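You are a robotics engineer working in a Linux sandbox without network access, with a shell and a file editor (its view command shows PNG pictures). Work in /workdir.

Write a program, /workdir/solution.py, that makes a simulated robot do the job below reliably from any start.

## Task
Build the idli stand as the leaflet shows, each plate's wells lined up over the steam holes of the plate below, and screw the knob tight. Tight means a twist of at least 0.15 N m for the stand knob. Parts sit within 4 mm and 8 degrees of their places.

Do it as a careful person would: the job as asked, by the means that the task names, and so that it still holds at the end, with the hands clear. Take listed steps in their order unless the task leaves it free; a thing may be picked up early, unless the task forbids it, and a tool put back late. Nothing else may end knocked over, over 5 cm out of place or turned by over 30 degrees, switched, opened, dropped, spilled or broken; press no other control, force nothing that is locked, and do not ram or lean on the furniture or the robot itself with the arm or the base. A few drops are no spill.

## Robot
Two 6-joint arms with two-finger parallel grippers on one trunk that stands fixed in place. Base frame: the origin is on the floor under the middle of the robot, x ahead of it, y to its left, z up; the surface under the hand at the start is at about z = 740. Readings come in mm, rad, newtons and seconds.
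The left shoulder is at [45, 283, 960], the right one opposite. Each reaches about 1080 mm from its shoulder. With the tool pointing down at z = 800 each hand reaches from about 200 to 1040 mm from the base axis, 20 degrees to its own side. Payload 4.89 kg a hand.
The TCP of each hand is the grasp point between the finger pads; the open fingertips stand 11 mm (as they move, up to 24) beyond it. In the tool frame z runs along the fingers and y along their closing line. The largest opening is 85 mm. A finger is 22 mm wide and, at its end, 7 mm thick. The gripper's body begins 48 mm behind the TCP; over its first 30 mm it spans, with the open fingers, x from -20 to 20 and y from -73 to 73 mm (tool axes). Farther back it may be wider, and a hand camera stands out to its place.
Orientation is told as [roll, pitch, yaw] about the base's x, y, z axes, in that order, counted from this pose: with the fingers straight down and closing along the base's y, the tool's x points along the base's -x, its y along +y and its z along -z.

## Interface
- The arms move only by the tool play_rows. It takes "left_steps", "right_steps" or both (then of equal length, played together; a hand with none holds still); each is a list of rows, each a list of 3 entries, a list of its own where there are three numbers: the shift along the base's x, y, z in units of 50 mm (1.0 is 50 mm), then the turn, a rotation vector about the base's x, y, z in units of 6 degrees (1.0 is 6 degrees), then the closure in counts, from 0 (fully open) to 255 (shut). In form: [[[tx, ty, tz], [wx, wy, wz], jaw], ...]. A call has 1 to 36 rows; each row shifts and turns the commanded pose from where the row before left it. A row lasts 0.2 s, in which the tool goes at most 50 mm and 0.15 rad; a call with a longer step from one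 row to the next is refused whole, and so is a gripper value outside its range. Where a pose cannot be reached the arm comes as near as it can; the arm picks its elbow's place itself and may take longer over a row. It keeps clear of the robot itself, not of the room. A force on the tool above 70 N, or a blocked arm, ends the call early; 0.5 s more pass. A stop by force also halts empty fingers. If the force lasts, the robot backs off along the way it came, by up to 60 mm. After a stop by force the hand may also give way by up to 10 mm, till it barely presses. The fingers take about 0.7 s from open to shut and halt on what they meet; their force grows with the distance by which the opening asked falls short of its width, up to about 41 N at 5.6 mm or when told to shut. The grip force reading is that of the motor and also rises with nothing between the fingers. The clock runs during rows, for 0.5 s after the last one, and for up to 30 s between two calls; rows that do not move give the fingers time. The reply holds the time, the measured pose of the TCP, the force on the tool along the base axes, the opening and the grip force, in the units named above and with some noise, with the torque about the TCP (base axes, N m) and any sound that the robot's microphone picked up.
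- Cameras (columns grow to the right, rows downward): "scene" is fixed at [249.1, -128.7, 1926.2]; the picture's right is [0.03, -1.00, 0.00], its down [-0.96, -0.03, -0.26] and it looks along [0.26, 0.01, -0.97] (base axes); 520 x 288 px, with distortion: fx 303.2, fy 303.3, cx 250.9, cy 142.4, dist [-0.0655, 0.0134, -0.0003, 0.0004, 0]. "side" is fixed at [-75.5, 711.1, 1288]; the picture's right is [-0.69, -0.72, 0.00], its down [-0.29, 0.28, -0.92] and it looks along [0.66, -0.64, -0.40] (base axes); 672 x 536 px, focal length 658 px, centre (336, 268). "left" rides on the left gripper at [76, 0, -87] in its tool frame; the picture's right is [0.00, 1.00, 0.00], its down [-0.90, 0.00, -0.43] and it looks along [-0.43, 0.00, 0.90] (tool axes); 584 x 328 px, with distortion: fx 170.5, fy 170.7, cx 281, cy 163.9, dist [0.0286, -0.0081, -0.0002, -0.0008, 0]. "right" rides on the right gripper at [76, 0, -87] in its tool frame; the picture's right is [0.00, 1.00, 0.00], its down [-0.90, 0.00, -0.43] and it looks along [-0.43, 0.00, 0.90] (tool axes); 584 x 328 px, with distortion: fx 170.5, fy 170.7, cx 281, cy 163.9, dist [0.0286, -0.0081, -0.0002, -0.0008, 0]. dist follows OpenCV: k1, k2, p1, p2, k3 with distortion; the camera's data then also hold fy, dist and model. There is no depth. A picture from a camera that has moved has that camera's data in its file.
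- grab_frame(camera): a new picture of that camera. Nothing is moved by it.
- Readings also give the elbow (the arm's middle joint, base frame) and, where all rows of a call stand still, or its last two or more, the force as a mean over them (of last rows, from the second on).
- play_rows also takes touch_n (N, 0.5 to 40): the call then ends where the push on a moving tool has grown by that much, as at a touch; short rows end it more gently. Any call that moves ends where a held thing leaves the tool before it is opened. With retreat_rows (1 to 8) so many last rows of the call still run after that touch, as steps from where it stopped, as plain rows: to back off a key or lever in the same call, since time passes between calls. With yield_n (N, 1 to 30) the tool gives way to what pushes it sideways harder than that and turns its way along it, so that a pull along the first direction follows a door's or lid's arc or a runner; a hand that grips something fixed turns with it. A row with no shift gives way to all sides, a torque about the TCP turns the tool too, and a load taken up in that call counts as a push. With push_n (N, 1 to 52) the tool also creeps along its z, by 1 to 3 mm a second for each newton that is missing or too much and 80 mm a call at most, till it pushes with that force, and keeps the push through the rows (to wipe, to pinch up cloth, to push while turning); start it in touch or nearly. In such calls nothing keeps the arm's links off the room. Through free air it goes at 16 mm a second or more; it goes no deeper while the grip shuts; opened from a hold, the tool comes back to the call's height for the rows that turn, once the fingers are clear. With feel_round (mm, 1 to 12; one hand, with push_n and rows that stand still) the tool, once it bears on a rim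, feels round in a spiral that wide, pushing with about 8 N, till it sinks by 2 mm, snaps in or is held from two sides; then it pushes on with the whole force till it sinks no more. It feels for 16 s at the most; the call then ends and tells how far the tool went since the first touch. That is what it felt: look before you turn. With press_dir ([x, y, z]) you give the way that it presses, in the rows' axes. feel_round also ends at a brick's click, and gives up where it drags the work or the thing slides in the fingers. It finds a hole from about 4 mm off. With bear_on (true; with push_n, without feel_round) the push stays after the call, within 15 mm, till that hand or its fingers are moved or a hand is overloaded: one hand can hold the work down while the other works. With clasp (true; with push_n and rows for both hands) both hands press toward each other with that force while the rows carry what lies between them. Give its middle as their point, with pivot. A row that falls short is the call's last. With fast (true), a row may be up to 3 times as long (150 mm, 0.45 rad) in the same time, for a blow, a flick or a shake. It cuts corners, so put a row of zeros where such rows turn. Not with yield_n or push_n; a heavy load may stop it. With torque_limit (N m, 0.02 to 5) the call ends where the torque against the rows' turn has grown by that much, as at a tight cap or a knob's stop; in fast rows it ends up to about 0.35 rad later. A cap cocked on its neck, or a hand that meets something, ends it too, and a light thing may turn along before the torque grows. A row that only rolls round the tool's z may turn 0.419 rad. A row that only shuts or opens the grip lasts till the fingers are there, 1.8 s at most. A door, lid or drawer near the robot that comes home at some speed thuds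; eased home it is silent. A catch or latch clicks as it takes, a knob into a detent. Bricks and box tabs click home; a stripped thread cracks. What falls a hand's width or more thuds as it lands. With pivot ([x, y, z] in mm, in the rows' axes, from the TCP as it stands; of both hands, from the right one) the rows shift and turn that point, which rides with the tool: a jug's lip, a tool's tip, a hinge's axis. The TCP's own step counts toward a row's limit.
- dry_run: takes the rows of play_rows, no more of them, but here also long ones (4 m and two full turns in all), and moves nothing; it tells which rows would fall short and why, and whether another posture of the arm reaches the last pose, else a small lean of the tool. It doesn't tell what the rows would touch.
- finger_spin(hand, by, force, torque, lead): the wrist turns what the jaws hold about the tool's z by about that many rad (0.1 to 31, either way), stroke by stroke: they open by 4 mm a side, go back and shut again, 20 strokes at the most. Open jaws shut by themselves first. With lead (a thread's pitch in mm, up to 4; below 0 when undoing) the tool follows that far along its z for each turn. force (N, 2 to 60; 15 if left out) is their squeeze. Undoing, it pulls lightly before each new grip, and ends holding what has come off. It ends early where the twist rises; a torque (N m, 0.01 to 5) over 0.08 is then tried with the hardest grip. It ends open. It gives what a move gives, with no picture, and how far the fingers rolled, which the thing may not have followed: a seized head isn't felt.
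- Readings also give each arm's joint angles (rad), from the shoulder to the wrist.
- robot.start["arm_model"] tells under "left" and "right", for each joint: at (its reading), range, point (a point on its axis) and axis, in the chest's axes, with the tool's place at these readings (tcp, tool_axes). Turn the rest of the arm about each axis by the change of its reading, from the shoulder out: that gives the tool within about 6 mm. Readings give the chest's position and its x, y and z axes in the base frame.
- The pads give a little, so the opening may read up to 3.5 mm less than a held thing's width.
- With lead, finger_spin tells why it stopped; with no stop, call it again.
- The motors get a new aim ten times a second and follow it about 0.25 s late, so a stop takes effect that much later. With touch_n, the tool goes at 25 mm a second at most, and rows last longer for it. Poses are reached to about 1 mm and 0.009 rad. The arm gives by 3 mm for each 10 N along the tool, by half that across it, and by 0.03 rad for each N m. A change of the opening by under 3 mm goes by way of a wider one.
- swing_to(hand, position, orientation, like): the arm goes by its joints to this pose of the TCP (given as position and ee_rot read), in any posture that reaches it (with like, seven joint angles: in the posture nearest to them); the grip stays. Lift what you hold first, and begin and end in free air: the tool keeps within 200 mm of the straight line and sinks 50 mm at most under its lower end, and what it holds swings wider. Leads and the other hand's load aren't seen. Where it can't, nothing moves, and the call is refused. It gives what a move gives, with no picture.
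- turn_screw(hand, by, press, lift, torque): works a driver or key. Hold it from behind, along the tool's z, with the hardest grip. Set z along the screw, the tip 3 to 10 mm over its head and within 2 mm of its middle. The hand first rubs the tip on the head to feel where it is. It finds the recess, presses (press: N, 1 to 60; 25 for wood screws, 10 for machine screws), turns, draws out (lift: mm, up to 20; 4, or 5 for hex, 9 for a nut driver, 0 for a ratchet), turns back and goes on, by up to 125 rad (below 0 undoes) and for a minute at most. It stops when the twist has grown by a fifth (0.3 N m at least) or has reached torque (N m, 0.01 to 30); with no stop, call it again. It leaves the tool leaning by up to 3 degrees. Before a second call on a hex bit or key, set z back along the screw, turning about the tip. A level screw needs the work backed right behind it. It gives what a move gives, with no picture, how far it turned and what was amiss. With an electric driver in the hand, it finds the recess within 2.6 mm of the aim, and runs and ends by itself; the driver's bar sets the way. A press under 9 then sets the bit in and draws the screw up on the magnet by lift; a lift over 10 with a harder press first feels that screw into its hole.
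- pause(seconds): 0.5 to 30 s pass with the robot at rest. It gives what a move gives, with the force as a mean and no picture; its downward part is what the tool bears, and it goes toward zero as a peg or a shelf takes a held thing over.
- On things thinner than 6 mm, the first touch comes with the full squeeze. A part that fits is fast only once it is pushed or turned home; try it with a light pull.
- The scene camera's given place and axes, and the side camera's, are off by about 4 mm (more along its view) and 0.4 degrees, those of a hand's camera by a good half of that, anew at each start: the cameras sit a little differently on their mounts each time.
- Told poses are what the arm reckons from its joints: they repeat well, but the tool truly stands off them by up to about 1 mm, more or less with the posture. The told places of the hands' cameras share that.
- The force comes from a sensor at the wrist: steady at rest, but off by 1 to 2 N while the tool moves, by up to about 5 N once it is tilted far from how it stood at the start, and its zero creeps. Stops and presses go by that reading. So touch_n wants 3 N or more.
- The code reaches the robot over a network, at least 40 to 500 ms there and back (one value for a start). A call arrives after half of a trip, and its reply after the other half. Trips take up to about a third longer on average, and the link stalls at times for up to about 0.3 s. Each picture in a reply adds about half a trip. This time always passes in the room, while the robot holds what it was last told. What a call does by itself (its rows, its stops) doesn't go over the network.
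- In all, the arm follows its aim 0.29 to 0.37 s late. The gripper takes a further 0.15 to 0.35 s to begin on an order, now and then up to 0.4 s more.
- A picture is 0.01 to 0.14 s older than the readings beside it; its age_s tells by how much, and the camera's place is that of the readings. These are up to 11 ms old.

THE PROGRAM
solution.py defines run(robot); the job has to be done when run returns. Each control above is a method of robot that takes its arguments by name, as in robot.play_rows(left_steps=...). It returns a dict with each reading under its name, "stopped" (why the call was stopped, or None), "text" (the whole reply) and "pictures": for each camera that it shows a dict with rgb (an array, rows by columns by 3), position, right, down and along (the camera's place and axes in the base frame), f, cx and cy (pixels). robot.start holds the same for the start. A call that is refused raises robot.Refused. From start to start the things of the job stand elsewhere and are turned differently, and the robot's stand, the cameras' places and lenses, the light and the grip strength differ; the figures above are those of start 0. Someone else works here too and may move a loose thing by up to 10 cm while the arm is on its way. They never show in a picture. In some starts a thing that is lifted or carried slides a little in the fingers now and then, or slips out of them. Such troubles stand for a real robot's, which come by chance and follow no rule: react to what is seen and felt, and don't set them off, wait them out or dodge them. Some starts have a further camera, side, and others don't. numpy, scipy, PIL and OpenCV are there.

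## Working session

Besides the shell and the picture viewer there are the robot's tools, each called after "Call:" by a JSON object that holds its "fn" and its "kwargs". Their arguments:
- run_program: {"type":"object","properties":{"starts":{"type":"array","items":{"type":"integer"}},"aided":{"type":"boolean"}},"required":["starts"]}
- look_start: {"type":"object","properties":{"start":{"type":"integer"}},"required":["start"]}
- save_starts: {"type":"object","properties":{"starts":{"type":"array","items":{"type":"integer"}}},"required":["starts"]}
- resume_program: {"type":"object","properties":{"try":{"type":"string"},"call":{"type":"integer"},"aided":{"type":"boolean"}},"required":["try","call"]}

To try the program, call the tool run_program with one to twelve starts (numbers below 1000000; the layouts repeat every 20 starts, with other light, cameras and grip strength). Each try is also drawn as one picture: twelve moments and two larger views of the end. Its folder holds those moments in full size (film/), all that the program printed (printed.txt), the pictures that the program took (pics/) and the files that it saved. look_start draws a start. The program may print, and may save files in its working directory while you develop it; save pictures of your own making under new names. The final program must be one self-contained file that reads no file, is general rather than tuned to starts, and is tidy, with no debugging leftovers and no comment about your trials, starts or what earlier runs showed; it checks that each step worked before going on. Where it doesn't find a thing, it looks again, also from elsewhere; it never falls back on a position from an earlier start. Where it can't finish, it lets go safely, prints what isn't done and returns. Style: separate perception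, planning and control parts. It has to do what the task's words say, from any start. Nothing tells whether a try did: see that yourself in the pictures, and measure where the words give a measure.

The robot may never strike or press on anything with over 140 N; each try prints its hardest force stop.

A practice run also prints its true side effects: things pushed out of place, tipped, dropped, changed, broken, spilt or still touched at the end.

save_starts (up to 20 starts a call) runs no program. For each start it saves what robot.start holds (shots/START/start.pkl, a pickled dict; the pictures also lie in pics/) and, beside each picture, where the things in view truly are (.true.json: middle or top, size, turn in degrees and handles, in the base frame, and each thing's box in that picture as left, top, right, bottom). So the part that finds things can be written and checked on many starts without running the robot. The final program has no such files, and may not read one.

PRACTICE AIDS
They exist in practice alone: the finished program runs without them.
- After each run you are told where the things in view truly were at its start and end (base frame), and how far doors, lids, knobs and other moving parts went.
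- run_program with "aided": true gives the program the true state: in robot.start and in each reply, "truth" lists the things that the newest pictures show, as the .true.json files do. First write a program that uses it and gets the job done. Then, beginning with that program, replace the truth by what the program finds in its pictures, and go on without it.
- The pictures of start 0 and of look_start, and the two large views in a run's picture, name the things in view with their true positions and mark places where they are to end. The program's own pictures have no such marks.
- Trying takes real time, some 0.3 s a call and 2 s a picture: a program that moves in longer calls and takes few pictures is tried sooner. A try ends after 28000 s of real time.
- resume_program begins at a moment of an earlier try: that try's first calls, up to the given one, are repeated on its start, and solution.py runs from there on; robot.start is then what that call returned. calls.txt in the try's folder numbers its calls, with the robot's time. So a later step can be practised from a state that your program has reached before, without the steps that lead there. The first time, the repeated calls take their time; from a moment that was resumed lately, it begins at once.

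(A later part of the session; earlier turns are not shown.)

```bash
        arm.move(self.raised(tool), tool.at_height(entry_z + 12), pace=25)
        arm.trim()
        arm.lower(max(entry_z - 14, seat_z - 5), touch=3, pace=2.5)
        if inside_z < arm.height < entry_z + 10:
            arm.feel_for_hole()
        if arm.height > inside_z:
            raise Setback(f'the {kind.name} did not find the rod')
        if arm.height > seat_z + 1.5 and not arm.lower(seat_z - 8, touch=4, pace=5):
            raise Setback(f'the {kind.name} met no seat')
        if arm.height > seat_z + 15:
            raise Setback(f'the {kind.name} stuck on the rod')
        self.left_on_rod = 'seated'
        self.let_go()

    def check_seat(self):
        """Makes sure that the part which left the hand at the rod sits on its seat."""
        world = self.world
        level = len(world.stack)
        kind, before = BUILD_ORDER[level], world.stand.position
        if kind is PLATE:
            there = self.check_plate()
        else:
            self.look_at_stand(self.arm.aim if self.left_on_rod == 'seated' else None)
            there = self.left_on_rod == 'seated' and gap(before, world.stand.position) < 6 or self.feel_seat(kind)
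        self.left_on_rod = None
        if there:
            world.stack.append(kind)
            print(f'{kind.name} fitted, part {level + 1} of {len(BUILD_ORDER)}')

    def feel_seat(self, kind):
        """Whether the fingers find a part of this kind on the next seat."""
        world = self.world
        seat = world.seat(len(world.stack))
        options = grip_options(world, self.arm.side, kind, seat.position, (world.stand,))
        if not options:
            return False
        grip = grip_pose(kind, seat.position, options[0][1])
        self.approach(kind, grip)
        there = self.grasp(kind, grip)
        self.let_go()
        return there

    def check_plate(self):
        """Whether a plate sits on the next seat. If it is askew, it is turned until its wells line up."""
        world, side = self.world, self.arm.side
        for attempt in range(4):
            seat = world.seat(len(world.stack))
            views = [self.arm.aim] + viewing_poses(world, side, world.stand.position, 2)
            pose = next(filter(None, (plate_on_seat(self.look_from(tool), seat) for tool in views)), None)
            if pose is None:
                return False
            world.stand.pose = Pose.level(world.on_table(pose.position), world.stand.pose.yaw)
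            self.stand_seen_by = side
            askew = wrap(pose.yaw - seat.yaw, QUARTER)
            self.dbg = np.degrees(askew)
            if abs(askew) < MOST_ASKEW * (1 + attempt / 2):
                world.stand.pose = world.stand.pose.nudged([0, 0, 0, 0, 0, askew])
                return True
            print(f'turning the plate, which is {np.degrees(askew):.0f} degrees off')
            self.turn_plate(Part(PLATE, Pose.level([*pose.position[:2], seat.position[2]], pose.yaw)), -askew)
        raise Setback('the plate will not line up')

    def turn_plate(self, plate, angle):
        """Lifts a plate just off its seat, turns it and sets it down again."""
        world, arm = self.world, self.arm
        options = [(cost + grip_cost(world, arm.side, PLATE, plate.position, heading + angle, (world.stand,)), heading)
                   for cost, heading in grip_options(world, arm.side, PLATE, plate.position, (world.stand,))]
        cost, heading = min(options, default=(np.inf, 0))
        if not np.isfinite(cost):
            raise Setback('the plate cannot be turned')
        self.pick(plate, grip_pose(PLATE, plate.position, heading), check=False)
        tool = self.seated_tool(grip_pose(PLATE, plate.position, heading + angle))
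        axis = arm.aim.inverse() @ Pose.level(plate.position)
        lifted = arm.aim.shifted(4 * UP)
        turned = wrap(attitude(tool)[2] - attitude(lifted)[2])
        arm.move(*[Pose.level(plate.position + 4 * UP, step) @ axis.inverse() for step in np.linspace(0, turned, 7)])
        arm.lower(tool.position[2] - 6, pace=2.5)
        self.let_go()

    # ---- Screwing the knob down ----------------------------------------------------------------------

    def tighten(self):
        """Screws the knob down stroke by stroke, pressing on it so that the stand can't turn along."""
        world = self.world
        side = screwing_side(world)
        if side is None:
            raise Unfinished('the knob is out of reach')
        self.use(side)
        arm = self.arm
        arm.jaw = JAW_READY
        self.look_at_stand()
        tool = tool_pose(world.stand.position + KNOB_GRIP_HEIGHT * UP, easy_heading(side, world.stand.position), 0)
        self.travel(self.raised(tool))
        if arm.lower(tool.position[2], touch=4, pace=5):
            raise Setback('the fingers met the knob')
        arm.roll(STROKE - arm.roll_position(), 0.41)
        turned, seated = 0.0, False
        while turned < 70:
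            self.grip_knob()
            start = arm.roll_position()
            if seated and self.draw_tight():
                self.tight = True
                arm.set_jaw(JAW_READY)
                return self.rise()
            seated = self.turn_knob(briskly=turned < 26)
            turned += start - arm.roll_position()
            arm.set_jaw(JAW_READY)
            arm.aim = arm.tool
            arm.move(tool_pose([*arm.tool.position[:2], tool.position[2]], attitude(arm.tool)[2], 0))
            arm.roll((STROKE + 0.05 - arm.roll_position()) // KNOB_LOBE * KNOB_LOBE, 0.41)
        raise Unfinished('the knob turns without getting tight')

    def grip_knob(self):
        """Shuts the fingers on the knob so that each pad bears on two lobes; on a single one it would slip."""
        arm = self.arm
        for last in (False, False, True):
            arm.set_jaw(JAW_SHUT)
            if arm.opening < KNOB.radius:
                self.world.stack.pop()
            if not arm.holds(KNOB):
                raise Setback(f'the fingers closed to {arm.opening} mm, which is no knob')
            if arm.opening < KNOB_ACROSS_FLATS + 0.8 or last:
                return
            arm.set_jaw(JAW_READY)
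            arm.roll(-KNOB_LOBE / 2.5, 0.41)

    def turn_knob(self, briskly):
        """Turns the knob as far as the wrist goes; tells whether a rising twist ended that early."""
        arm = self.arm
        pace, push = (0.25, 8) if briskly else (0.08, 20)
        while arm.roll_position() > 0.3 - STROKE:
            if not arm.roll(max(-STROKE - arm.roll_position(), -35.9 * pace), pace, push_n=push, torque_limit=0.18):
                return True
        return False

    def draw_tight(self):
        """Turns the seated knob on in small steps; tells whether it then holds the twist."""
        arm = self.arm
        free, twists = arm.free_twist, []
        for _ in range(25):
            twists.append(arm.press(25, roll=-0.06) - free)
            twist = np.median(twists[-3:])
            if len(twists) >= 3 and twist > TIGHT_AIM:
                break
        print(f'twist on the knob: {twist:.2f} N m')
        return twist > TIGHT_ENOUGH

    # ---- The whole -----------------------------------------------------------------------------------

    def recover(self):
        """Leaves the hand empty and raised after a setback."""
        world, arm, load = self.world, self.arm, self.load
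        at_stand = load and gap((arm.tool @ load.hold).position, world.stand.position) < 60
        if load and arm.opening > load.part.kind.widths[0] - 4 and not self.left_on_rod:
            kind = load.part.kind
            spot = next(world.free_spots(load.part.middle, kind.radius + 10, (load.part,)))
            axes = load.part.pose.axes
            return self.set_down(Part.resting(kind, spot, axes).pose @ load.hold.inverse())
        if at_stand and load.part.kind is BUILD_ORDER[len(world.stack)]:
            self.left_on_rod = 'maybe'
        self.let_go()

    def step(self):
        world = self.world
        if self.left_on_rod:
            self.check_seat()
        elif world.stand is None or any(world.missing(kind) for kind in BUILD_ORDER):
            self.survey()
        elif self.uncalibrated:
            self.calibrate(self.uncalibrated.pop())
        elif len(world.stack) == len(BUILD_ORDER):
            self.tighten()
        else:
            if not world.stack:
                self.make_room()
            self.fit_next()

    def build(self):
        upset = False
        while not self.tight:
            try:
                if upset:
                    self.recover()
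                upset = False
                self.step()
            except Setback as setback:
                print(f'setback: {setback}')
                self.setbacks, upset = self.setbacks + 1, True
                if self.setbacks > MOST_SETBACKS:
                    raise Unfinished('too many setbacks') from setback

    def withdraw(self):
        """Puts down what the hand may hold and takes the arm out of the way."""
        for action in (self.recover, self.let_go, self.rest) if self.load else (self.let_go, self.rest):
            with suppress(Setback):
                action()


def run(robot):
    builder = Builder(robot)
    try:
        builder.build()
        print('the stand is built and its knob is tight')
    except Unfinished as reason:
        todo = [kind.name for kind in BUILD_ORDER[len(builder.world.stack):]]
        print(f"not done ({reason}): {'fitting ' + ', '.join(todo) + ' and ' if todo else ''}tightening the knob")
    builder.withdraw()
E
python3 - <<'E'
def sub(f,a,b):
    s=open(f).read(); assert s.count(a)==1,(f,a,s.count(a)); open(f,'w').write(s.replace(a,b))
H,P,L,C,J=['/workdir/src/'+n for n in ('0_head.py','1_perception.py','2_planning.py','3_control.py','4_job.py')]
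sub(H,"from dataclasses import dataclass, field\n","from contextlib import suppress\nfrom copy import copy\nfrom dataclasses import dataclass, field\n")
sub(H,"KNOB_FREE_FALL = 8.5 ","KNOB_LOBE, KNOB_ACROSS_FLATS = np.pi / 4, 28.7\nKNOB_FREE_FALL = 8.5 ")
sub(P,"def calibrate(views, plate):",'''def plate_on_seat(picture, seat):
    """The pose of a level plate at a seat's height and no more than a hand's width from it, or None."""
    for reach in (18, 120):
        found = measure_plate(picture, seat, reach)
        if found and abs(found[0].position[2] - seat.position[2]) < 5:
            return found[0]
    return None


def calibrate(views, plate):''')
sub(L,'''    def is_free(self, position, radius, without=()):
        """Whether a disc at this position lies on the table and meets nothing."""
        on_table = np.all(self.bounds[0] + radius < position[:2]) and np.all(position[:2] < self.bounds[1] - radius)
        columns = self.columns(without)
        if not on_table or np.any''','''    def large_bodies(self):
        """The corners of the plates, the stand and the leaflet, each as a convex body."""
        small = [part for part in self.loose if part.kind is not PLATE]
        bodies = [np.vstack([ring(radius * (0.85 if radius == PLATE.radius else 1), 0),
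                             ring(radius + 1.5, height - 6 * (radius == PLATE.radius))]) + (x, y, self.table_z)
                  for x, y, radius, height in self.columns(small)]
        if self.leaflet is not None:
            bodies.append(self.leaflet.place([(4 + height * np.tan(LEAFLET_LEAN), side * LEAFLET_WIDTH / 2, height)
                                              for side in (-1, 1) for height in (0, LEAFLET_HEIGHT)]))
        return bodies

    def on_table(self, point):
        return np.array([point[0], point[1], self.table_z])

    def has_on_table(self, position, radius=0.0):
        return np.all(self.bounds[0] + radius < position[:2]) and np.all(position[:2] < self.bounds[1] - radius)

    def is_free(self, position, radius, without=()):
        """Whether a disc at this position lies on the table and meets nothing."""
        columns = self.columns(without)
        if not self.has_on_table(position, radius) or np.any''')
sub(L,"spots = grid(600, step).reshape(-1, 3) + (*near[:2], self.table_z)","spots = grid(600, step).reshape(-1, 3) + self.on_table(near)")
sub(L,"def survey_poses(",'''def spread(views):
    """How far apart the camera's places are in some tool poses, in all."""
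    return sum(np.linalg.norm(a.place(CAMERA) - b.place(CAMERA)) for a, b in combinations(views, 2)) - 1000 * (not views)


def survey_poses(''')
sub(H,"from itertools import islice","from itertools import combinations, islice")
sub(C,'''JAW_READY, JAW_WIDE, JAW_SHUT = 130, 110, 255

''','''JAW_READY, JAW_WIDE, JAW_SHUT = 128, 110, 255


def ready_jaw(kind):
    return JAW_WIDE if kind is KNOB else JAW_READY

''')
sub(C,"        self.twist = reply[f'{self.side}_moment'][2]\n","        self.twist = reply[f'{self.side}_moment'][2]\n        if self.jaw != JAW_SHUT:\n            self.free_twist = self.twist\n")
sub(C,"        self.read(robot.start)\n        self.aim = self.tool\n        self.jaw = JAW_READY\n","        self.jaw = JAW_READY\n        self.read(robot.start)\n        self.aim = self.tool\n")
E
cat > /workdir/debug.py <<'E'


# ---------------- practice-only logging ----------------
import pickle, time, traceback
np.set_printoptions(suppress=True, precision=1, linewidth=200)
_LOG = open('log.txt', 'w'); _S = {'clock': 0, 'depth': 0, 'truth': None, 'n': 0, 'pics': [], 'stack': [], 'b': None}
def _log(*a):
    print(f"{_S['n']:3d} {_S['clock']:6.1f} " + ' ' * _S['depth'], *a, file=_LOG); _LOG.flush()
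def _fmt(v):
    if isinstance(v, Part):
        if v.upright: return f'{v.kind.name}{v.position}y{np.degrees(v.pose.yaw):.1f}'
        return f'{v.kind.name}{v.middle}T{np.degrees(v.pose.tilt):.0f}a{np.degrees(axis_heading(v) or 0):.0f}'
    if isinstance(v, Pose): return f'{v.position}h{np.degrees(attitude(v)[2]):.0f}l{-np.degrees(attitude(v)[1]):.0f}'
    if isinstance(v, Kind): return v.name
    if isinstance(v, (float, np.floating)): return f'{v:.2f}'
    if isinstance(v, (list, Picture)): return '..'
    return str(v)
def _near(kind, pos):
    if not _S['truth']: return ''
    c = [t for t in _S['truth'] if kind.name in t['name']]
    if not c: return ''
    t = min(c, key=lambda t: np.linalg.norm(np.array(t['centre']) - pos))
    return f" TRUE {t['centre']} y{t['yaw']} t{t['tilt']}"
class _Robot:
    def __init__(s, r): s._r = r; s.start = r.start; s.Refused = r.Refused
    def __getattr__(s, name):
        f = getattr(s._r, name)
        def call(**k):
            rep = f(**k); _S['n'] += 1
            _S['clock'] = rep.get('clock', _S['clock'])
            if rep.get('truth'): _S['truth'] = rep['truth']
            if name == 'play_rows':
                d = 'left' if 'left_steps' in k else 'right'
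                opt = {a: b for a, b in k.items() if 'steps' not in a}
                extra = {a[:60]: str(v)[:90] for a, v in rep.items() if not a.startswith(('left_', 'right_', 'chest', 'right joints', 'left joints', 'stopped')) and a not in ('text', 'truth', 'pictures', 'clock')}
                if opt or rep['stopped'] or extra or len(k[d + '_steps']) == 1:
                    _log('.', d[0], len(k[d + '_steps']), opt or '', rep[d + '_position'], 'F', rep[d + '_force'], 'Mz', rep[d + '_moment'][2], 'o', rep[d + '_opening'], 'q6', rep[d + '_joint angles'][-1], str(rep['stopped'] or '')[:70], extra or '')
            if name == 'dry_run' and 'every row is in reach' not in rep: _log('dry', rep['text'][:300])
            return rep
        return call
def _wrap(name):
    f = getattr(Builder, name)
    def g(self, *a, **k):
        _S['b'] = self
        _log(name, self.arm.side[0], *[_fmt(v) for v in a]); _S['depth'] += 1; _S['stack'].append(name)
        try: r = f(self, *a, **k)
        except Setback as e:
            if not hasattr(e, 'told'): _log('!!', e); e.told = 1
            raise
        except Unfinished:
            _log('  truth', [(t['name'][-6:], t['centre'], t['tilt']) for t in _S['truth'] or []]); raise
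        finally: _S['depth'] -= 1; _S['stack'].pop()
        w = self.world
        if name == 'survey': _log('  =', w.bounds, w.leaflet and (w.leaflet.position, round(np.degrees(w.leaflet.yaw))), _fmt(w.stand), *[_fmt(p) for p in w.loose])
        if name == 'calibrate': _log('  = table', round(w.table_z, 2), 'mount', self.arm.mount[:3], np.degrees(self.arm.mount[3:]) * 10)
        if name in ('locate', 'inspect'): _log('  =', _fmt(a[0]), _near(a[0].kind, a[0].position), getattr(self, 'dbg', ''))
        if name == 'find_stand': _log('  =', _fmt(w.stand), _near(FOOT, w.stand.position))
        if name in ('pick', 'check_before_threading') and self.load:
            p = self.arm.tool @ self.load.hold
            _log('  = hold', self.load.hold.position, 'at', p.position, f'y{np.degrees(p.yaw):.1f} t{np.degrees(p.tilt):.1f}', _near(self.load.part.kind, p.position), getattr(self, 'dbg', ''))
        if name in ('check_plate', 'feel_seat'): _log('  =', r, getattr(self, 'dbg', ''), _fmt(w.stand), _near(PLATE, w.seat(len(w.stack)).position + 12 * UP))
        self.dbg = ''
        return r
    setattr(Builder, name, g)
for _n in 'survey calibrate locate inspect find_stand look_at_stand pick set_down relocate fit_next check_before_threading thread check_seat check_plate feel_seat turn_plate tighten recover let_go find_fallen_plate'.split():
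    if hasattr(Builder, _n): _wrap(_n)
_look = Arm.look
def _look2(self):
    p = _look(self); b = _S['b']
    _S['pics'].append(dict(n=_S['n'], tag='/'.join(_S['stack']), side=self.side, tool=(self.tool.position, self.tool.axes), opening=self.opening, mount=self.mount, truth=_S['truth'], table=b.world.table_z,
                           level=len(b.world.stack), load=b.load and (b.load.part.kind.name, b.load.hold.position, b.load.hold.axes), stand=b.world.stand and (b.world.stand.position, b.world.stand.pose.yaw),
                           loose=[(q.kind.name, q.pose.position, q.pose.axes) for q in b.world.loose], leaflet=b.world.leaflet and (b.world.leaflet.position, b.world.leaflet.yaw), bounds=b.world.bounds,
                           data={k: v for k, v in p.data.items() if k != 'rgb'}, png=cv2.imencode('.png', p.data['rgb'])[1]))
    _log('pic', len(_S['pics']) - 1)
    return p
Arm.look = _look2
_run = run
def run(robot):
    t = time.time()
    try: _run(_Robot(robot))
    except Exception:
        print(traceback.format_exc()[-900:]); raise
    finally:
        pickle.dump(_S['pics'], open('looks.pkl', 'wb')); print('real s', int(time.time() - t), 'clock', _S['clock'])
E
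cd /workdir; sh build.sh; cat t4.py; python3 -m pyflakes solution.py 2>&1 | head
```

```text
1820 solution.py
from dev import *
K={'four-well plate':PLATE,'spacer':SPACER,'stand knob':KNOB}
def world(s):
    T=truth(s); w=World()
    for t in T:
        p=Pose.level([*t['centre'][:2],740],np.radians(t['yaw']))
        if t['name'] in K: w.loose.append(Part(K[t['name']],p))
        elif 'foot' in t['name']: w.stand=Part(FOOT,p)
        else: w.leaflet=Pose.level(p.position-96*unit(np.radians(t['yaw']+90)),np.radians(t['yaw']+90))
    if w.leaflet is None:
        x=max(p.position[0] for p in w.loose if p.position[1]<-130 and p.kind is not PLATE)+45
        x=max(x,max(p.position[0]+125 for p in w.loose if p.position[1]<-50 and p.kind is PLATE))
        w.leaflet=Pose.level([x,-380,740])
    return w
if __name__=='__main__':
  for s in range(20):
    t=time.time(); w=world(s); out=''
    if not stand_is_workable(w):
        pl,plans=plan_stand_move(w); out+=f'MOVE FOOT {pl and pl.position-w.stand.position} {plans[:1] and plans[0].side} '; w.stand.pose=pl
    for p in list(w.loose):
        if not can_be_fitted(w,p):
            pl,plans=plan_staging(w,p); out+=f'STAGE {p.kind.name} {p.position[:2]}->{pl and pl.position[:2]} '
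            if pl: p.pose=pl
    t1=time.time()-t
    for lv,k in enumerate(BUILD_ORDER):
        p=min((p for p in w.loose if p.kind is k),key=lambda p:gap(p.position,w.stand.position))
        pl=plan_transfers(w,p,w.seat(lv),True)
        if not pl: out+=' NONE'; break
        a=pl[0]; w.loose.remove(p)
        g=grip_pose(k,p.position,a.pick_heading); h=g.inverse()@p.pose
        r=plan_route(w,a.side,g.at_height(940),grip_pose(k,w.stand.position,a.put_heading).at_height(940),h if k is PLATE else None)
        w.stack.append(k)
        out+=f' {a.side[0]}{a.cost:.1f}({np.degrees(wrap(a.pick_heading-easy_heading(a.side,p.position))):.0f},{np.degrees(wrap(a.put_heading-easy_heading(a.side,w.stand.position))):.0f}){r and len(r)}'
    print(s,out,screwing_side(w),f'{t1:.1f} {time.time()-t:.1f}')
python3.13: No module named pyflakes
```

```bash
cd /workdir && ls && wc -l src/* && cat build.sh && cat src/0_head.py
```

```text
__pycache__
base.py
build.sh
debug.py
dev.py
kin.py
lg.py
lg2.py
m1.py
m2.py
m3.py
mount0.npy
pics
runs
shots
sol_013.py
solution.py
src
src_013
start0
t1.py
t10.py
t11.py
t12.py
t2.py
t3.py
t4.py
t5.py
t6.py
t7.py
t8.py
t9.py
tab.py
vis.py
x.npy
  146 src/0_head.py
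  411 src/1_perception.py
  437 src/2_planning.py
  127 src/3_control.py
  615 src/4_job.py
 1736 total
cd /workdir; cat src/*.py > solution.py; if [ "$1" != final ]; then cat debug.py >> solution.py; fi; python3 -m py_compile solution.py && wc -l solution.py
"""Builds the idli stand: spacer, plate, spacer, plate, spacer, plate, knob, and screws the knob tight.

Lengths are in mm, angles in rad, all in the base frame unless said otherwise. The file has five parts:
the things' dimensions, perception, planning, control, and the job itself.
"""
from contextlib import suppress
from copy import copy
from dataclasses import dataclass, field
from itertools import combinations, islice

import cv2
import numpy as np
from scipy import ndimage
from scipy.optimize import least_squares, minimize
from scipy.spatial.transform import Rotation

# ======================================================================================================
# The things of the job
# ======================================================================================================

UP = np.array([0.0, 0.0, 1.0])
QUARTER = np.pi / 2
TABLE_GUESS = 740.0


@dataclass(frozen=True)
class Kind:
    """A kind of part. Heights count from the table when the part stands on it."""
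    name: str
    radius: float
    height: float
    mouth: float        # where its bore begins
    grip_back: float    # the TCP holds it from this far behind its axis ...
    grip_height: float  # ... and at this height
    widths: tuple       # least and greatest opening while it is held


SPACER = Kind('spacer', 9.0, 20.0, 0.0, 9.0, 32.0, (16.0, 19.5))
PLATE = Kind('plate', 92.0, 28.0, 8.0, 5.5, 45.5, (18.0, 21.5))
KNOB = Kind('knob', 15.5, 27.0, 0.0, 8.0, 33.0, (26.0, 32.5))
FOOT = Kind('foot', 78.0, 8.0, 0.0, 9.0, 48.0, (2.0, 8.0))

BUILD_ORDER = (SPACER, PLATE, SPACER, PLATE, SPACER, PLATE, KNOB)
ROD_TOP = 142.0
RING_INNER, RING_TOP, SPOKE_HALF_WIDTH = 66.0, 4.0, 7.5
SHEET_TOP, RIM_TOP = 17.4, 22.0
HUB = np.array([0.0, 0.0, PLATE.mouth])
KNOB_HEAD_BOTTOM, KNOB_HEAD_TOP, KNOB_HEAD_RADIUS = 12.0, 26.5, 14.5
KNOB_LOBE, KNOB_ACROSS_FLATS = np.pi / 4, 28.7
KNOB_FREE_FALL = 8.5      # the knob goes this far down the rod before its thread takes
LEAFLET_WIDTH, LEAFLET_HEIGHT, LEAFLET_LEAN = 420.0, 265.0, np.radians(26)


def unit(angle):
    """The level unit vector at this angle from the base's x."""
    angle = np.asarray(angle, float)
    return np.stack([np.cos(angle), np.sin(angle), np.zeros_like(angle)], -1)


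def turn(vector):
    """The matrix of a rotation vector."""
    return Rotation.from_rotvec(vector).as_matrix()


def wrap(angle, period=2 * np.pi):
    return (angle + period / 2) % period - period / 2


def gap(a, b):
    """The level distance between points."""
    return np.linalg.norm(np.asarray(a)[..., :2] - np.asarray(b)[..., :2], axis=-1)


# The steam holes in a plate's own frame, whose x runs through a well.
HOLES = np.array([radius * unit(QUARTER * (cluster + 0.5) + np.radians(side)) + SHEET_TOP * UP
                  for cluster in range(4)
                  for radius, side in ((58, 0), (68, -4), (68, 4), (78, -7), (78, 0), (78, 7))])


@dataclass(frozen=True, eq=False)
class Pose:
    position: np.ndarray
    axes: np.ndarray = field(default_factory=lambda: np.eye(3))

    @staticmethod
    def level(position, yaw=0.0):
        return Pose(np.array(position, float), turn(yaw * UP))

    @property
    def yaw(self):
        return np.arctan2(self.axes[1, 0], self.axes[0, 0])

    @property
    def tilt(self):
        return np.arccos(np.clip(self.axes[2, 2], -1, 1))

    def __matmul__(self, other):
        return Pose(self.place(other.position), self.axes @ other.axes)

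    def place(self, points):
        return np.asarray(points) @ self.axes.T + self.position

    def inverse(self):
        return Pose(-self.axes.T @ self.position, self.axes.T)

    def shifted(self, by):
        return Pose(self.position + by, self.axes)

    def at_height(self, z):
        return self.shifted((z - self.position[2]) * UP)

    def nudged(self, change):
        """Shifted and turned along its own axes by six numbers."""
        return self @ Pose(np.asarray(change[:3], float), turn(change[3:]))


def rest_height(kind, axes):
    """How high the middle of a part is when it rests on the table, on an end or on its side."""
    if abs(axes[2, 2]) > 0.5:
        return kind.height / 2
    return KNOB_HEAD_RADIUS if kind is KNOB else kind.radius


@dataclass(eq=False)
class Part:
    """A part and where it is: the pose of the middle of its underside."""
    kind: Kind
    pose: Pose

    @staticmethod
    def resting(kind, spot, axes):
        """A part that rests on the table with its middle over this spot."""
        return Part(kind, Pose(spot + rest_height(kind, axes) * UP - kind.height / 2 * axes[:, 2], axes))

    @property
    def position(self):
        return self.pose.position

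    @property
    def middle(self):
        return self.pose.place(self.kind.height / 2 * UP)

    @property
    def upright(self):
        return self.pose.tilt < 0.05
```

```bash
cd /workdir && cat src/1_perception.py
```

```text
# ======================================================================================================
# Perception
# ======================================================================================================

class Picture:
    """A hand camera's picture, with what is needed to map the room into it."""

    def __init__(self, data, tool, opening, mount):
        self.data = data
        self.tool = tool
        self.told = Pose(np.array(data['position'], float),
                         np.column_stack([data['right'], data['down'], data['along']]))
        self.camera = self.told.nudged(mount)
        self.red, self.green = (data['rgb'][:, :, channel].astype(np.float32) for channel in (0, 1))
        self.clear = np.zeros(self.red.shape, np.float32)
        self.clear[2:-2, 2:-2] = 1
        finger = opening / 2 + 12
        self.hide(tool.place([(x, side * y, z) for side in (-1, 1)
                              for x, y, z in ((14, finger, 27), (20, finger + 35, -25), (20, 80, -48),
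                                              (20, 80, -70), (-40, 80, -70))]))

    def hide(self, points):
        """Rules out what the convex body with these corners covers."""
        cv2.fillConvexPoly(self.clear, cv2.convexHull(np.rint(self.project(points)).astype(np.int32)), 0)

    def project(self, points, camera=None):
        camera = camera or self.camera
        local = (np.asarray(points, float) - camera.position) @ camera.axes
        x, y = (np.clip(local[..., i] / np.maximum(local[..., 2], 1e-3), -2.1, 2.1) for i in (0, 1))
        k1, k2, p1, p2, k3 = self.data.get('dist', np.zeros(5))
        r2 = np.minimum(x * x + y * y, 4.5)
        gain = 1 + r2 * (k1 + r2 * (k2 + r2 * k3))
        column = x * gain + 2 * p1 * x * y + p2 * (r2 + 2 * x * x)
        row = y * gain + 2 * p2 * x * y + p1 * (r2 + 2 * y * y)
        return np.stack([self.data['f'] * column + self.data['cx'],
                         self.data.get('fy', self.data['f']) * row + self.data['cy']], -1)

    def sample(self, points, *images):
        """Whether each point of a two-dimensional array is in clear view, and the images' values there."""
        pixels = self.project(points).astype(np.float32)
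        seen = cv2.remap(self.clear, pixels, None, cv2.INTER_NEAREST) > 0
        return [seen] + [cv2.remap(image, pixels, None, cv2.INTER_CUBIC, borderMode=cv2.BORDER_REPLICATE)
                         for image in images]

    def grain(self, points):
        """How many mm of a level surface one pixel covers at these points."""
        offset = np.asarray(points) - self.camera.position
        depth = np.maximum(offset @ self.camera.axes[:, 2], 1.0)
        return depth / self.data['f'] * np.sqrt(depth / np.maximum(-offset[..., 2], 1.0))

    def greyness(self):
        """0 on the table's red, 1 on what has no colour, whatever the light."""
        redness = (self.red - self.green) / (self.red + self.green + 8)
        table = redness[(redness > 0.17) & (self.clear > 0)]
        typical = np.median(table) if table.size > 500 else 0.3
        return np.clip((0.85 * typical - redness) / (0.85 * typical - 0.08), 0, 1).astype(np.float32)


def grid(half, step):
    """Points on a square round the origin of the x-y plane; x grows with the first index."""
    count = int(round(half / step))
    x, y = np.mgrid[-count:count + 1, -count:count + 1] * float(step)
    return np.stack([x, y, np.zeros_like(x)], -1)


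def summits(score, least, spacing):
    """The indices of a map's local maxima."""
    return np.argwhere((score > least) & (score == ndimage.maximum_filter(score, spacing)))


def mean_under(kernel, image, seen):
    """The mean of the seen part of a map under a kernel, and the share of the kernel that is seen."""
    kernel = kernel.astype(np.float32) / kernel.sum()
    share = cv2.filter2D(seen.astype(np.float32), -1, kernel, borderType=cv2.BORDER_CONSTANT)
    total = cv2.filter2D((image * seen).astype(np.float32), -1, kernel, borderType=cv2.BORDER_CONSTANT)
    return total / np.maximum(share, 1e-3), share


# ---- Finding parts on the table ----------------------------------------------------------------------

MAP_STEP = 2.0


def annulus(*bands):
    radius = np.linalg.norm(grid(max(outer for _, outer in bands), MAP_STEP), axis=-1)
    return np.any([(inner <= radius) & (radius <= outer) for inner, outer in bands], axis=0)


# For each kind: the height to look at, where it is grey, where the table shows round it,
# the least contrast between the two, and the coarsest pixel that still shows it.
SIGNATURES = {
    PLATE: (RIM_TOP, annulus((0, 20), (82, 92)), annulus((94, 104)), 0.68, 7.0),
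    FOOT: (RING_TOP, annulus((66, 78)), annulus((56, 65), (79, 87)), 0.5, 5.5),
    KNOB: (22.0, annulus((0, 15)), annulus((18, 26)), 0.62, 4.5),
    SPACER: (SPACER.height, annulus((0, 9)), annulus((11, 19)), 0.5, 4.0),
}


@dataclass
class Sighting:
    kind: Kind
    position: np.ndarray
    score: float
    grain: float


def sight_parts(picture, kind, centre, reach, fallen=False):
    """All parts of a kind that the picture shows within reach of a point on the table."""
    height, inside, outside, least, coarsest = SIGNATURES[kind]
    if fallen:
        height, least = 0.7 * height, 0.75 * least
    points = grid(reach + kind.radius + 20, MAP_STEP) + centre + height * UP
    seen, grey, red, green = picture.sample(points, picture.greyness(), picture.red, picture.green)
    (inner, inner_share), (outer, outer_share) = (mean_under(k, grey, seen) for k in (inside, outside))
    grain = picture.grain(points)
    small = kind.radius < 30
    fits = (inner_share > (0.9 if small and not fallen else 0.55)) & (outer_share > 0.45) & (grain < coarsest)
    if small:
        image = green if kind is SPACER else red
        ratio = mean_under(inside, image, seen)[0] / np.maximum(mean_under(outside, image, seen)[0], 1)
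        fits &= (outer < 0.3) & (ratio > 1.2 if kind is SPACER else ratio < 0.95)
    if kind is SPACER and not fallen:
        bore, face = (mean_under(annulus(band), green, seen)[0] for band in ((0, 2), (4, 7.5)))
        fits &= ndimage.binary_dilation(bore < 0.93 * face)
    score = np.where(fits & (gap(points, centre) < reach), inner - outer, 0)
    found = [Sighting(kind, points[i, j] - height * UP, score[i, j], grain[i, j])
             for i, j in summits(score, least, 15)]
    if kind is SPACER:
        found = [s for s in found if not sight_parts(picture, KNOB, s.position, 22)]
    return found


def hidden_by_rod(picture, sighting, foot):
    """Whether the sighting is only the bright rod, seen against the table."""
    rod = picture.project(foot + np.linspace(0, ROD_TOP, 60)[:, None] * UP)
    spot = picture.project(sighting.position + SIGNATURES[sighting.kind][0] * UP)
    return np.linalg.norm(rod - spot, axis=1).min() < 6


def merge_sightings(sightings):
    """One position for each thing that was sighted, the surest first."""
    groups = []
    for sighting in sorted(sightings, key=lambda s: s.grain):
        for group in groups:
            if gap(group[0].position, sighting.position) < max(16, sighting.kind.radius):
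                group.append(sighting)
                break
        else:
            groups.append([sighting])
    groups.sort(key=lambda group: -sum(s.score / s.grain for s in group))
    return [np.average([s.position for s in group], axis=0, weights=[s.score / s.grain ** 3 for s in group])
            for group in groups]


def map_room(pictures, table_z):
    """The table's bounds (least and greatest x and y) and the pose of the leaflet's front edge, or None."""
    step = 4.0
    points = grid(900, step)[85:-45] + (650, 0, table_z)
    total, weight = np.zeros(points.shape[:2]), np.zeros(points.shape[:2])
    for picture in pictures:
        seen, grey = picture.sample(points, picture.greyness())
        trust = seen / picture.grain(points) ** 2
        total += trust * grey
        weight += trust
    seen = weight > 0
    grey = total / np.maximum(weight, 1e-9)
    labels, _ = ndimage.label(ndimage.binary_opening(seen & (grey < 0.5), iterations=3))
    top = points[labels == np.argmax(np.bincount(labels.ravel())[1:]) + 1]
    bounds = top[:, :2].min(0), top[:, :2].max(0)

    best, leaflet = 0.0, None
    for yaw in np.radians(np.arange(-15, 16, 3)):
        depth, along, _ = np.moveaxis(np.abs(grid(LEAFLET_WIDTH / 2 + 60, step) @ turn(yaw * UP) - (10, 0, 0)), -1, 0)
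        front = np.abs((grid(LEAFLET_WIDTH / 2 + 60, step) @ turn(yaw * UP))[..., 0] + 10)
        sheet = mean_under((depth < 9) & (along < LEAFLET_WIDTH / 2), grey, seen)
        before = mean_under((front < 9) & (along < LEAFLET_WIDTH / 2), grey, seen)
        beside = mean_under((depth < 9) & (np.abs(along - LEAFLET_WIDTH / 2 - 25) < 20), grey, seen)
        score = (sheet[0] - np.maximum(before[0], 0.8 * beside[0])) * (sheet[1] > 0.7) * (before[1] > 0.7)
        score *= points[..., 0] < bounds[1][0] - 80
        if score.max() > max(best, 0.5):
            best, leaflet = score.max(), Pose.level(points[np.unravel_index(score.argmax(), score.shape)], yaw)
    return bounds, leaflet


# ---- Measuring parts closely -------------------------------------------------------------------------

def dark_spots(picture, plate, half):
    """A map of how much each place on a plate's sheet looks like a steam hole, its points, and its peaks."""
    step = 0.75
    points = grid(half, step) + SHEET_TOP * UP
    seen, green = picture.sample(plate.place(points), picture.green)
    shade = np.log(np.maximum(green, 0) + 15)
    xx, xy, yy = (ndimage.gaussian_filter(shade, 2.2, order=order) for order in ((2, 0), (1, 1), (0, 2)))
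    hollow = 2.2 ** 2 * ((xx + yy) / 2 - np.hypot((xx - yy) / 2, xy)) * ndimage.binary_erosion(seen, iterations=4)
    bowl = xx + yy
    peaks = []
    for i, j in summits(hollow, 0.006, 7):
        patch = bowl[i - 3:i + 4, j - 3:j + 4]
        weight = np.maximum(patch - 0.55 * patch.max(), 0)
        peaks.append(points[i, j] + step * np.append(np.array(ndimage.center_of_mass(weight)) - 3, 0))
    return np.clip(hollow, 0, 0.04), step, picture.project(plate.place(np.reshape(peaks, (-1, 3))))


def match_holes(picture, plate, spots, tolerance):
    """The holes of a plate in this pose that have a dark spot near them, and those spots' pixels."""
    holes = plate.place(HOLES)
    distance = np.linalg.norm(picture.project(holes)[:, None] - spots[None], axis=2)
    near = distance.min(1) < np.maximum(tolerance / picture.grain(holes), 0.7)
    return HOLES[near], spots[distance.argmin(1)[near]]


ON_A_LEVEL = np.array([0, 0, 0.4, 60, 60, 0])      # how firmly a fit keeps each of a pose's six numbers
IN_THE_HAND = np.array([0, 0, 0, 3, 1, 0])


def measure_plate(picture, guess, reach=18.0, firmness=ON_A_LEVEL):
    """A plate's pose from its steam holes, with the holes used and their pixels; None if it isn't there."""
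    hollow, step, spots = dark_spots(picture, guess, 84 + reach)
    if len(spots) < 6:
        return None
    middle, span = len(hollow) // 2, int(reach / step)
    best, plate = -1.0, None
    for yaw in np.radians(np.arange(-45, 45, 1.5)):
        corners = np.rint((HOLES @ turn(yaw * UP).T)[:, :2] / step).astype(int) + middle - span
        votes = sum(hollow[i:i + 2 * span + 1, j:j + 2 * span + 1] for i, j in corners)
        if votes.max() > best:
            shift = (np.array(np.unravel_index(votes.argmax(), votes.shape)) - span) * step
            best, plate = votes.max(), guess.nudged([*shift, 0, 0, 0, yaw])
    start = plate
    for tolerance in (3.5, 2.5, 1.5, 1.0):
        holes, pixels = match_holes(picture, plate, spots, tolerance)
        if len(holes) < 8:
            return None
        fit = least_squares(lambda change: np.append(picture.project(start.nudged(change).place(holes)) - pixels,
                                                     firmness * change),
                            np.zeros(6), loss='soft_l1', f_scale=0.2, x_scale=[1, 1, 1, 0.01, 0.01, 0.01])
        plate = start.nudged(fit.x)
    return plate, holes, pixels


def plate_on_seat(picture, seat):
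    """The pose of a level plate at a seat's height and no more than a hand's width from it, or None."""
    for reach in (18, 120):
        found = measure_plate(picture, seat, reach)
        if found and abs(found[0].position[2] - seat.position[2]) < 5:
            return found[0]
    return None


def calibrate(views, plate):
    """How the camera sits on its mount, and the plate's pose, from several (picture, holes, pixels)."""
    def errors(x):
        pose = plate.nudged([*x[6:9], 0, 0, x[9]])
        return np.concatenate([(picture.project(pose.place(holes), picture.told.nudged(x[:6])) - pixels).ravel()
                               for picture, holes, pixels in views] + [0.15 * x[:3], 60 * x[3:6]])

    fit = least_squares(errors, np.zeros(10), loss='soft_l1', f_scale=0.3,
                        x_scale=[1, 1, 1, 0.01, 0.01, 0.01, 1, 1, 1, 0.01])
    return fit.x[:6], plate.nudged([*fit.x[6:9], 0, 0, fit.x[9]]), np.sqrt(np.mean(fit.fun ** 2))


def circle(radius, height, angles, outward=1):
    """Points of a level circle, and the level directions in which they face the table."""
    return radius * unit(angles) + np.multiply.outer(height * np.ones_like(angles), UP), outward * unit(angles)


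def outline(kind, pose, eye):
    """A part's edges against the table as seen from the eye: points and their normals, in its own frame."""
    if kind is FOOT:
        angles = np.radians(np.arange(0, 360, 4))
        edges = [circle(FOOT.radius, RING_TOP, angles),
                 circle(RING_INNER, RING_TOP, angles[np.abs(wrap(angles, QUARTER)) > 0.22], -1)]
        for spoke in np.arange(4) * QUARTER:
            for side in (-1, 1):
                normal = side * unit(spoke + QUARTER)
                points = np.arange(26, 60, 6)[:, None] * unit(spoke) + SPOKE_HALF_WIDTH * normal + RING_TOP * UP
                edges.append((points, np.tile(normal, (len(points), 1))))
        return [np.concatenate(column) for column in zip(*edges)]
    angles = np.radians(np.arange(0, 360, 1 if kind is PLATE else 7.5))
    if kind is KNOB:
        facing = unit(angles) @ pose.inverse().place(eye) > KNOB_HEAD_RADIUS
        return circle(KNOB_HEAD_RADIUS, np.where(facing, KNOB_HEAD_BOTTOM, KNOB_HEAD_TOP), angles)
    return circle(kind.radius, RIM_TOP if kind is PLATE else kind.height, angles)


def measure_outline(picture, kind, guess, reaches):
    """A level part's pose from its edges, and the shares of them that fit and that are in view."""
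    image = picture.green - (0.6 if kind is SPACER else 1.0) * picture.red
    pose = guess
    for reach in reaches:
        local, facing = outline(kind, pose, picture.camera.position)
        points, normals = pose.place(local), facing @ pose.axes.T
        blur = max(0.4, 0.6 * np.median(picture.grain(points)))
        steps = np.arange(-reach - 3 * blur, reach + 3 * blur, 0.1)
        seen, profile = picture.sample(points[:, None] + steps[None, :, None] * normals[:, None], image)
        drop = -ndimage.gaussian_filter1d(profile, blur / 0.1, axis=1, order=1) * (np.abs(steps) <= reach)
        offsets, strength, seen = steps[drop.argmax(1)], drop.max(1) * blur / 0.1, seen.all(1)
        usable = seen & (strength > 3.0)
        if usable.sum() < 12:
            return pose, 0.0, seen.mean()
        spin = np.cross(local, facing)[:, 2]
        model = np.column_stack([facing[:, :2], spin, np.ones(len(spin))])[usable]
        fit = least_squares(lambda x: np.append(model @ x - offsets[usable], [0.1 * x[0], 0.1 * x[1], x[2], x[3]]),
                            np.zeros(4), loss='cauchy', f_scale=max(0.5, reach / 4))
        pose = pose.nudged([*fit.x[:2], 0, 0, 0, fit.x[2]])
    return pose, np.sum(np.abs(fit.fun[:-4]) < 1.2) / seen.sum(), seen.mean()


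def spoke_direction(picture, position):
    angles = np.radians(np.arange(360))
    points = position + RING_TOP * UP + np.arange(26, 60, 4)[:, None, None] * unit(angles)
    seen, grey = picture.sample(points, picture.greyness())
    return np.angle(np.sum(seen * (grey - grey[seen].mean()) * np.exp(4j * angles))) / 4


def measure(picture, kind, position):
    """The exact pose of an upright part that stands near this position, or None."""
    if kind is PLATE:
        found = measure_plate(picture, Pose.level(position))
        return found and Pose.level([*found[0].position[:2], position[2]], found[0].yaw)
    yaw = spoke_direction(picture, position) if kind is FOOT else 0.0
    pose, fitting, seen = measure_outline(picture, kind, Pose.level(position, yaw), (6, 4, 2.5, 2))
    return pose if fitting > 0.55 and seen > 0.4 else None


def stands_at(picture, part):
    """Whether a close picture shows a part just where it is thought to be."""
    if part.kind is not KNOB:
        pose = measure(picture, part.kind, part.position)
        return bool(pose) and gap(pose.position, part.position) < 5
    across = np.array([-24, -9, 0, 9, 24])[:, None, None] * picture.camera.axes[:, 0]
    points = part.position + KNOB_HEAD_TOP * UP + across + grid(2, 1).reshape(1, -1, 3)
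    redness = picture.sample(points, picture.red - picture.green)[1].mean(1)
    return redness[1:4].max() < 0.4 * redness[[0, 4]].max() and redness[[0, 4]].min() > redness[1:4].max()


# ---- Telling how a small part lies -------------------------------------------------------------------

def ring(radius, height):
    return circle(radius, height, np.radians(np.arange(0, 360, 10)))[0]


KNOB_PIECES = (np.vstack([ring(8.7, 0), ring(8.7, 10)]), np.vstack([ring(8.7, 10), ring(14.7, 13), ring(14.7, 26.5)]))


def shown_pieces(part, eye):
    """The corners of the convex pieces of a small part that stand out against the table."""
    if part.kind is KNOB:
        return [part.pose.place(piece) for piece in KNOB_PIECES]
    ends = part.pose.place([ring(SPACER.radius, 0), ring(SPACER.radius, SPACER.height)])
    if abs(part.pose.axes[2, 2]) > 0.5:
        return [ends[np.argmax(ends[:, 0, 2])]]
    normals = ring(1, 0) @ part.pose.axes.T      # bright steel is grey only where it doesn't mirror the table
    ray = (part.middle - eye) / np.linalg.norm(part.middle - eye)
    facing = normals @ ray
    return [ends[:, (facing < 0.05) & (ray[2] - 2 * facing * normals[:, 2] > -0.3)].reshape(-1, 3)]


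class Silhouette:
    """The piece of a picture round a small part, as a map of what is part and what is table."""
    FINER = 3

    def __init__(self, picture, kind, spot):
        self.picture = picture
        corners = picture.project(spot + np.vstack([ring(kind.radius + 17, 0), ring(kind.radius + 17, kind.height)]))
        self.origin = np.clip(corners.min(0), 0, np.array(picture.red.shape[::-1]) - 4).astype(int)
        far = np.maximum(corners.max(0).astype(int), self.origin + 4)
        window = np.s_[self.origin[1]:far[1], self.origin[0]:far[0]]
        self.seen = picture.clear[window]
        if kind is KNOB:
            redness = cv2.GaussianBlur(picture.red - picture.green, (0, 0), 0.7)[window]
            table = max(np.percentile(redness, 75), 10)
            self.cover = np.clip((0.45 * table - redness) / (0.25 * table), 0, 1)
            self.cover *= picture.green[window] < 2 * np.percentile(picture.green[window], 40)
        else:
            self.cover = picture.greyness()[window]

    def agreement(self, part):
        """What the part in this pose and the map have in common, and what they cover in all."""
        height, width = self.cover.shape
        mask = np.zeros((height * self.FINER, width * self.FINER), np.uint8)
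        for piece in shown_pieces(part, self.picture.camera.position):
            pixels = (self.picture.project(piece) - self.origin + 0.5) * self.FINER - 0.5
            cv2.fillConvexPoly(mask, cv2.convexHull(np.rint(pixels * 16).astype(np.int32)), 255, cv2.LINE_8, 4)
        drawn = cv2.resize(mask, (width, height), interpolation=cv2.INTER_AREA).astype(np.float32) / 255
        near = self.seen * (cv2.blur(drawn, (9, 9)) > 0)
        return 2 * np.sum(near * drawn * self.cover), np.sum(near * (drawn ** 2 + self.cover ** 2))


def fit_small_part(pictures, kind, spot):
    """The resting poses of a spacer or knob near a spot that fit the pictures: (fit from 0 to 1, part), best first."""
    views = [Silhouette(picture, kind, spot) for picture in pictures]

    def placed(x, tilt):
        return Part.resting(kind, spot + (x[0], x[1], 0), turn(x[2] / 10 * UP) @ turn([0, tilt, 0]))

    def misfit(x, tilt):
        shared, covered = np.sum([view.agreement(placed(x, tilt)) for view in views], axis=0)
        return 1 - shared / (covered + 10)

    results = []
    for tilt in (0, QUARTER, np.pi) if kind is KNOB else (0, QUARTER):
        headings = np.arange(0, 2 * np.pi if kind is KNOB else np.pi, np.pi / 4) if tilt == QUARTER else [0]
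        starts = [min(((x, y, 10 * heading) for x in (-6, 0, 6) for y in (-6, 0, 6)), key=lambda x: misfit(x, tilt))
                  for heading in headings]
        best = min((minimize(misfit, start, (tilt,), 'Nelder-Mead', options=dict(
            initial_simplex=start + 2.5 * np.eye(4, 3), xatol=0.1, fatol=0.001)) for start in starts),
            key=lambda fit: fit.fun)
        results.append((1 - best.fun, placed(best.x * (1, 1, tilt == QUARTER), tilt)))
    return sorted(results, key=lambda result: -result[0])
```

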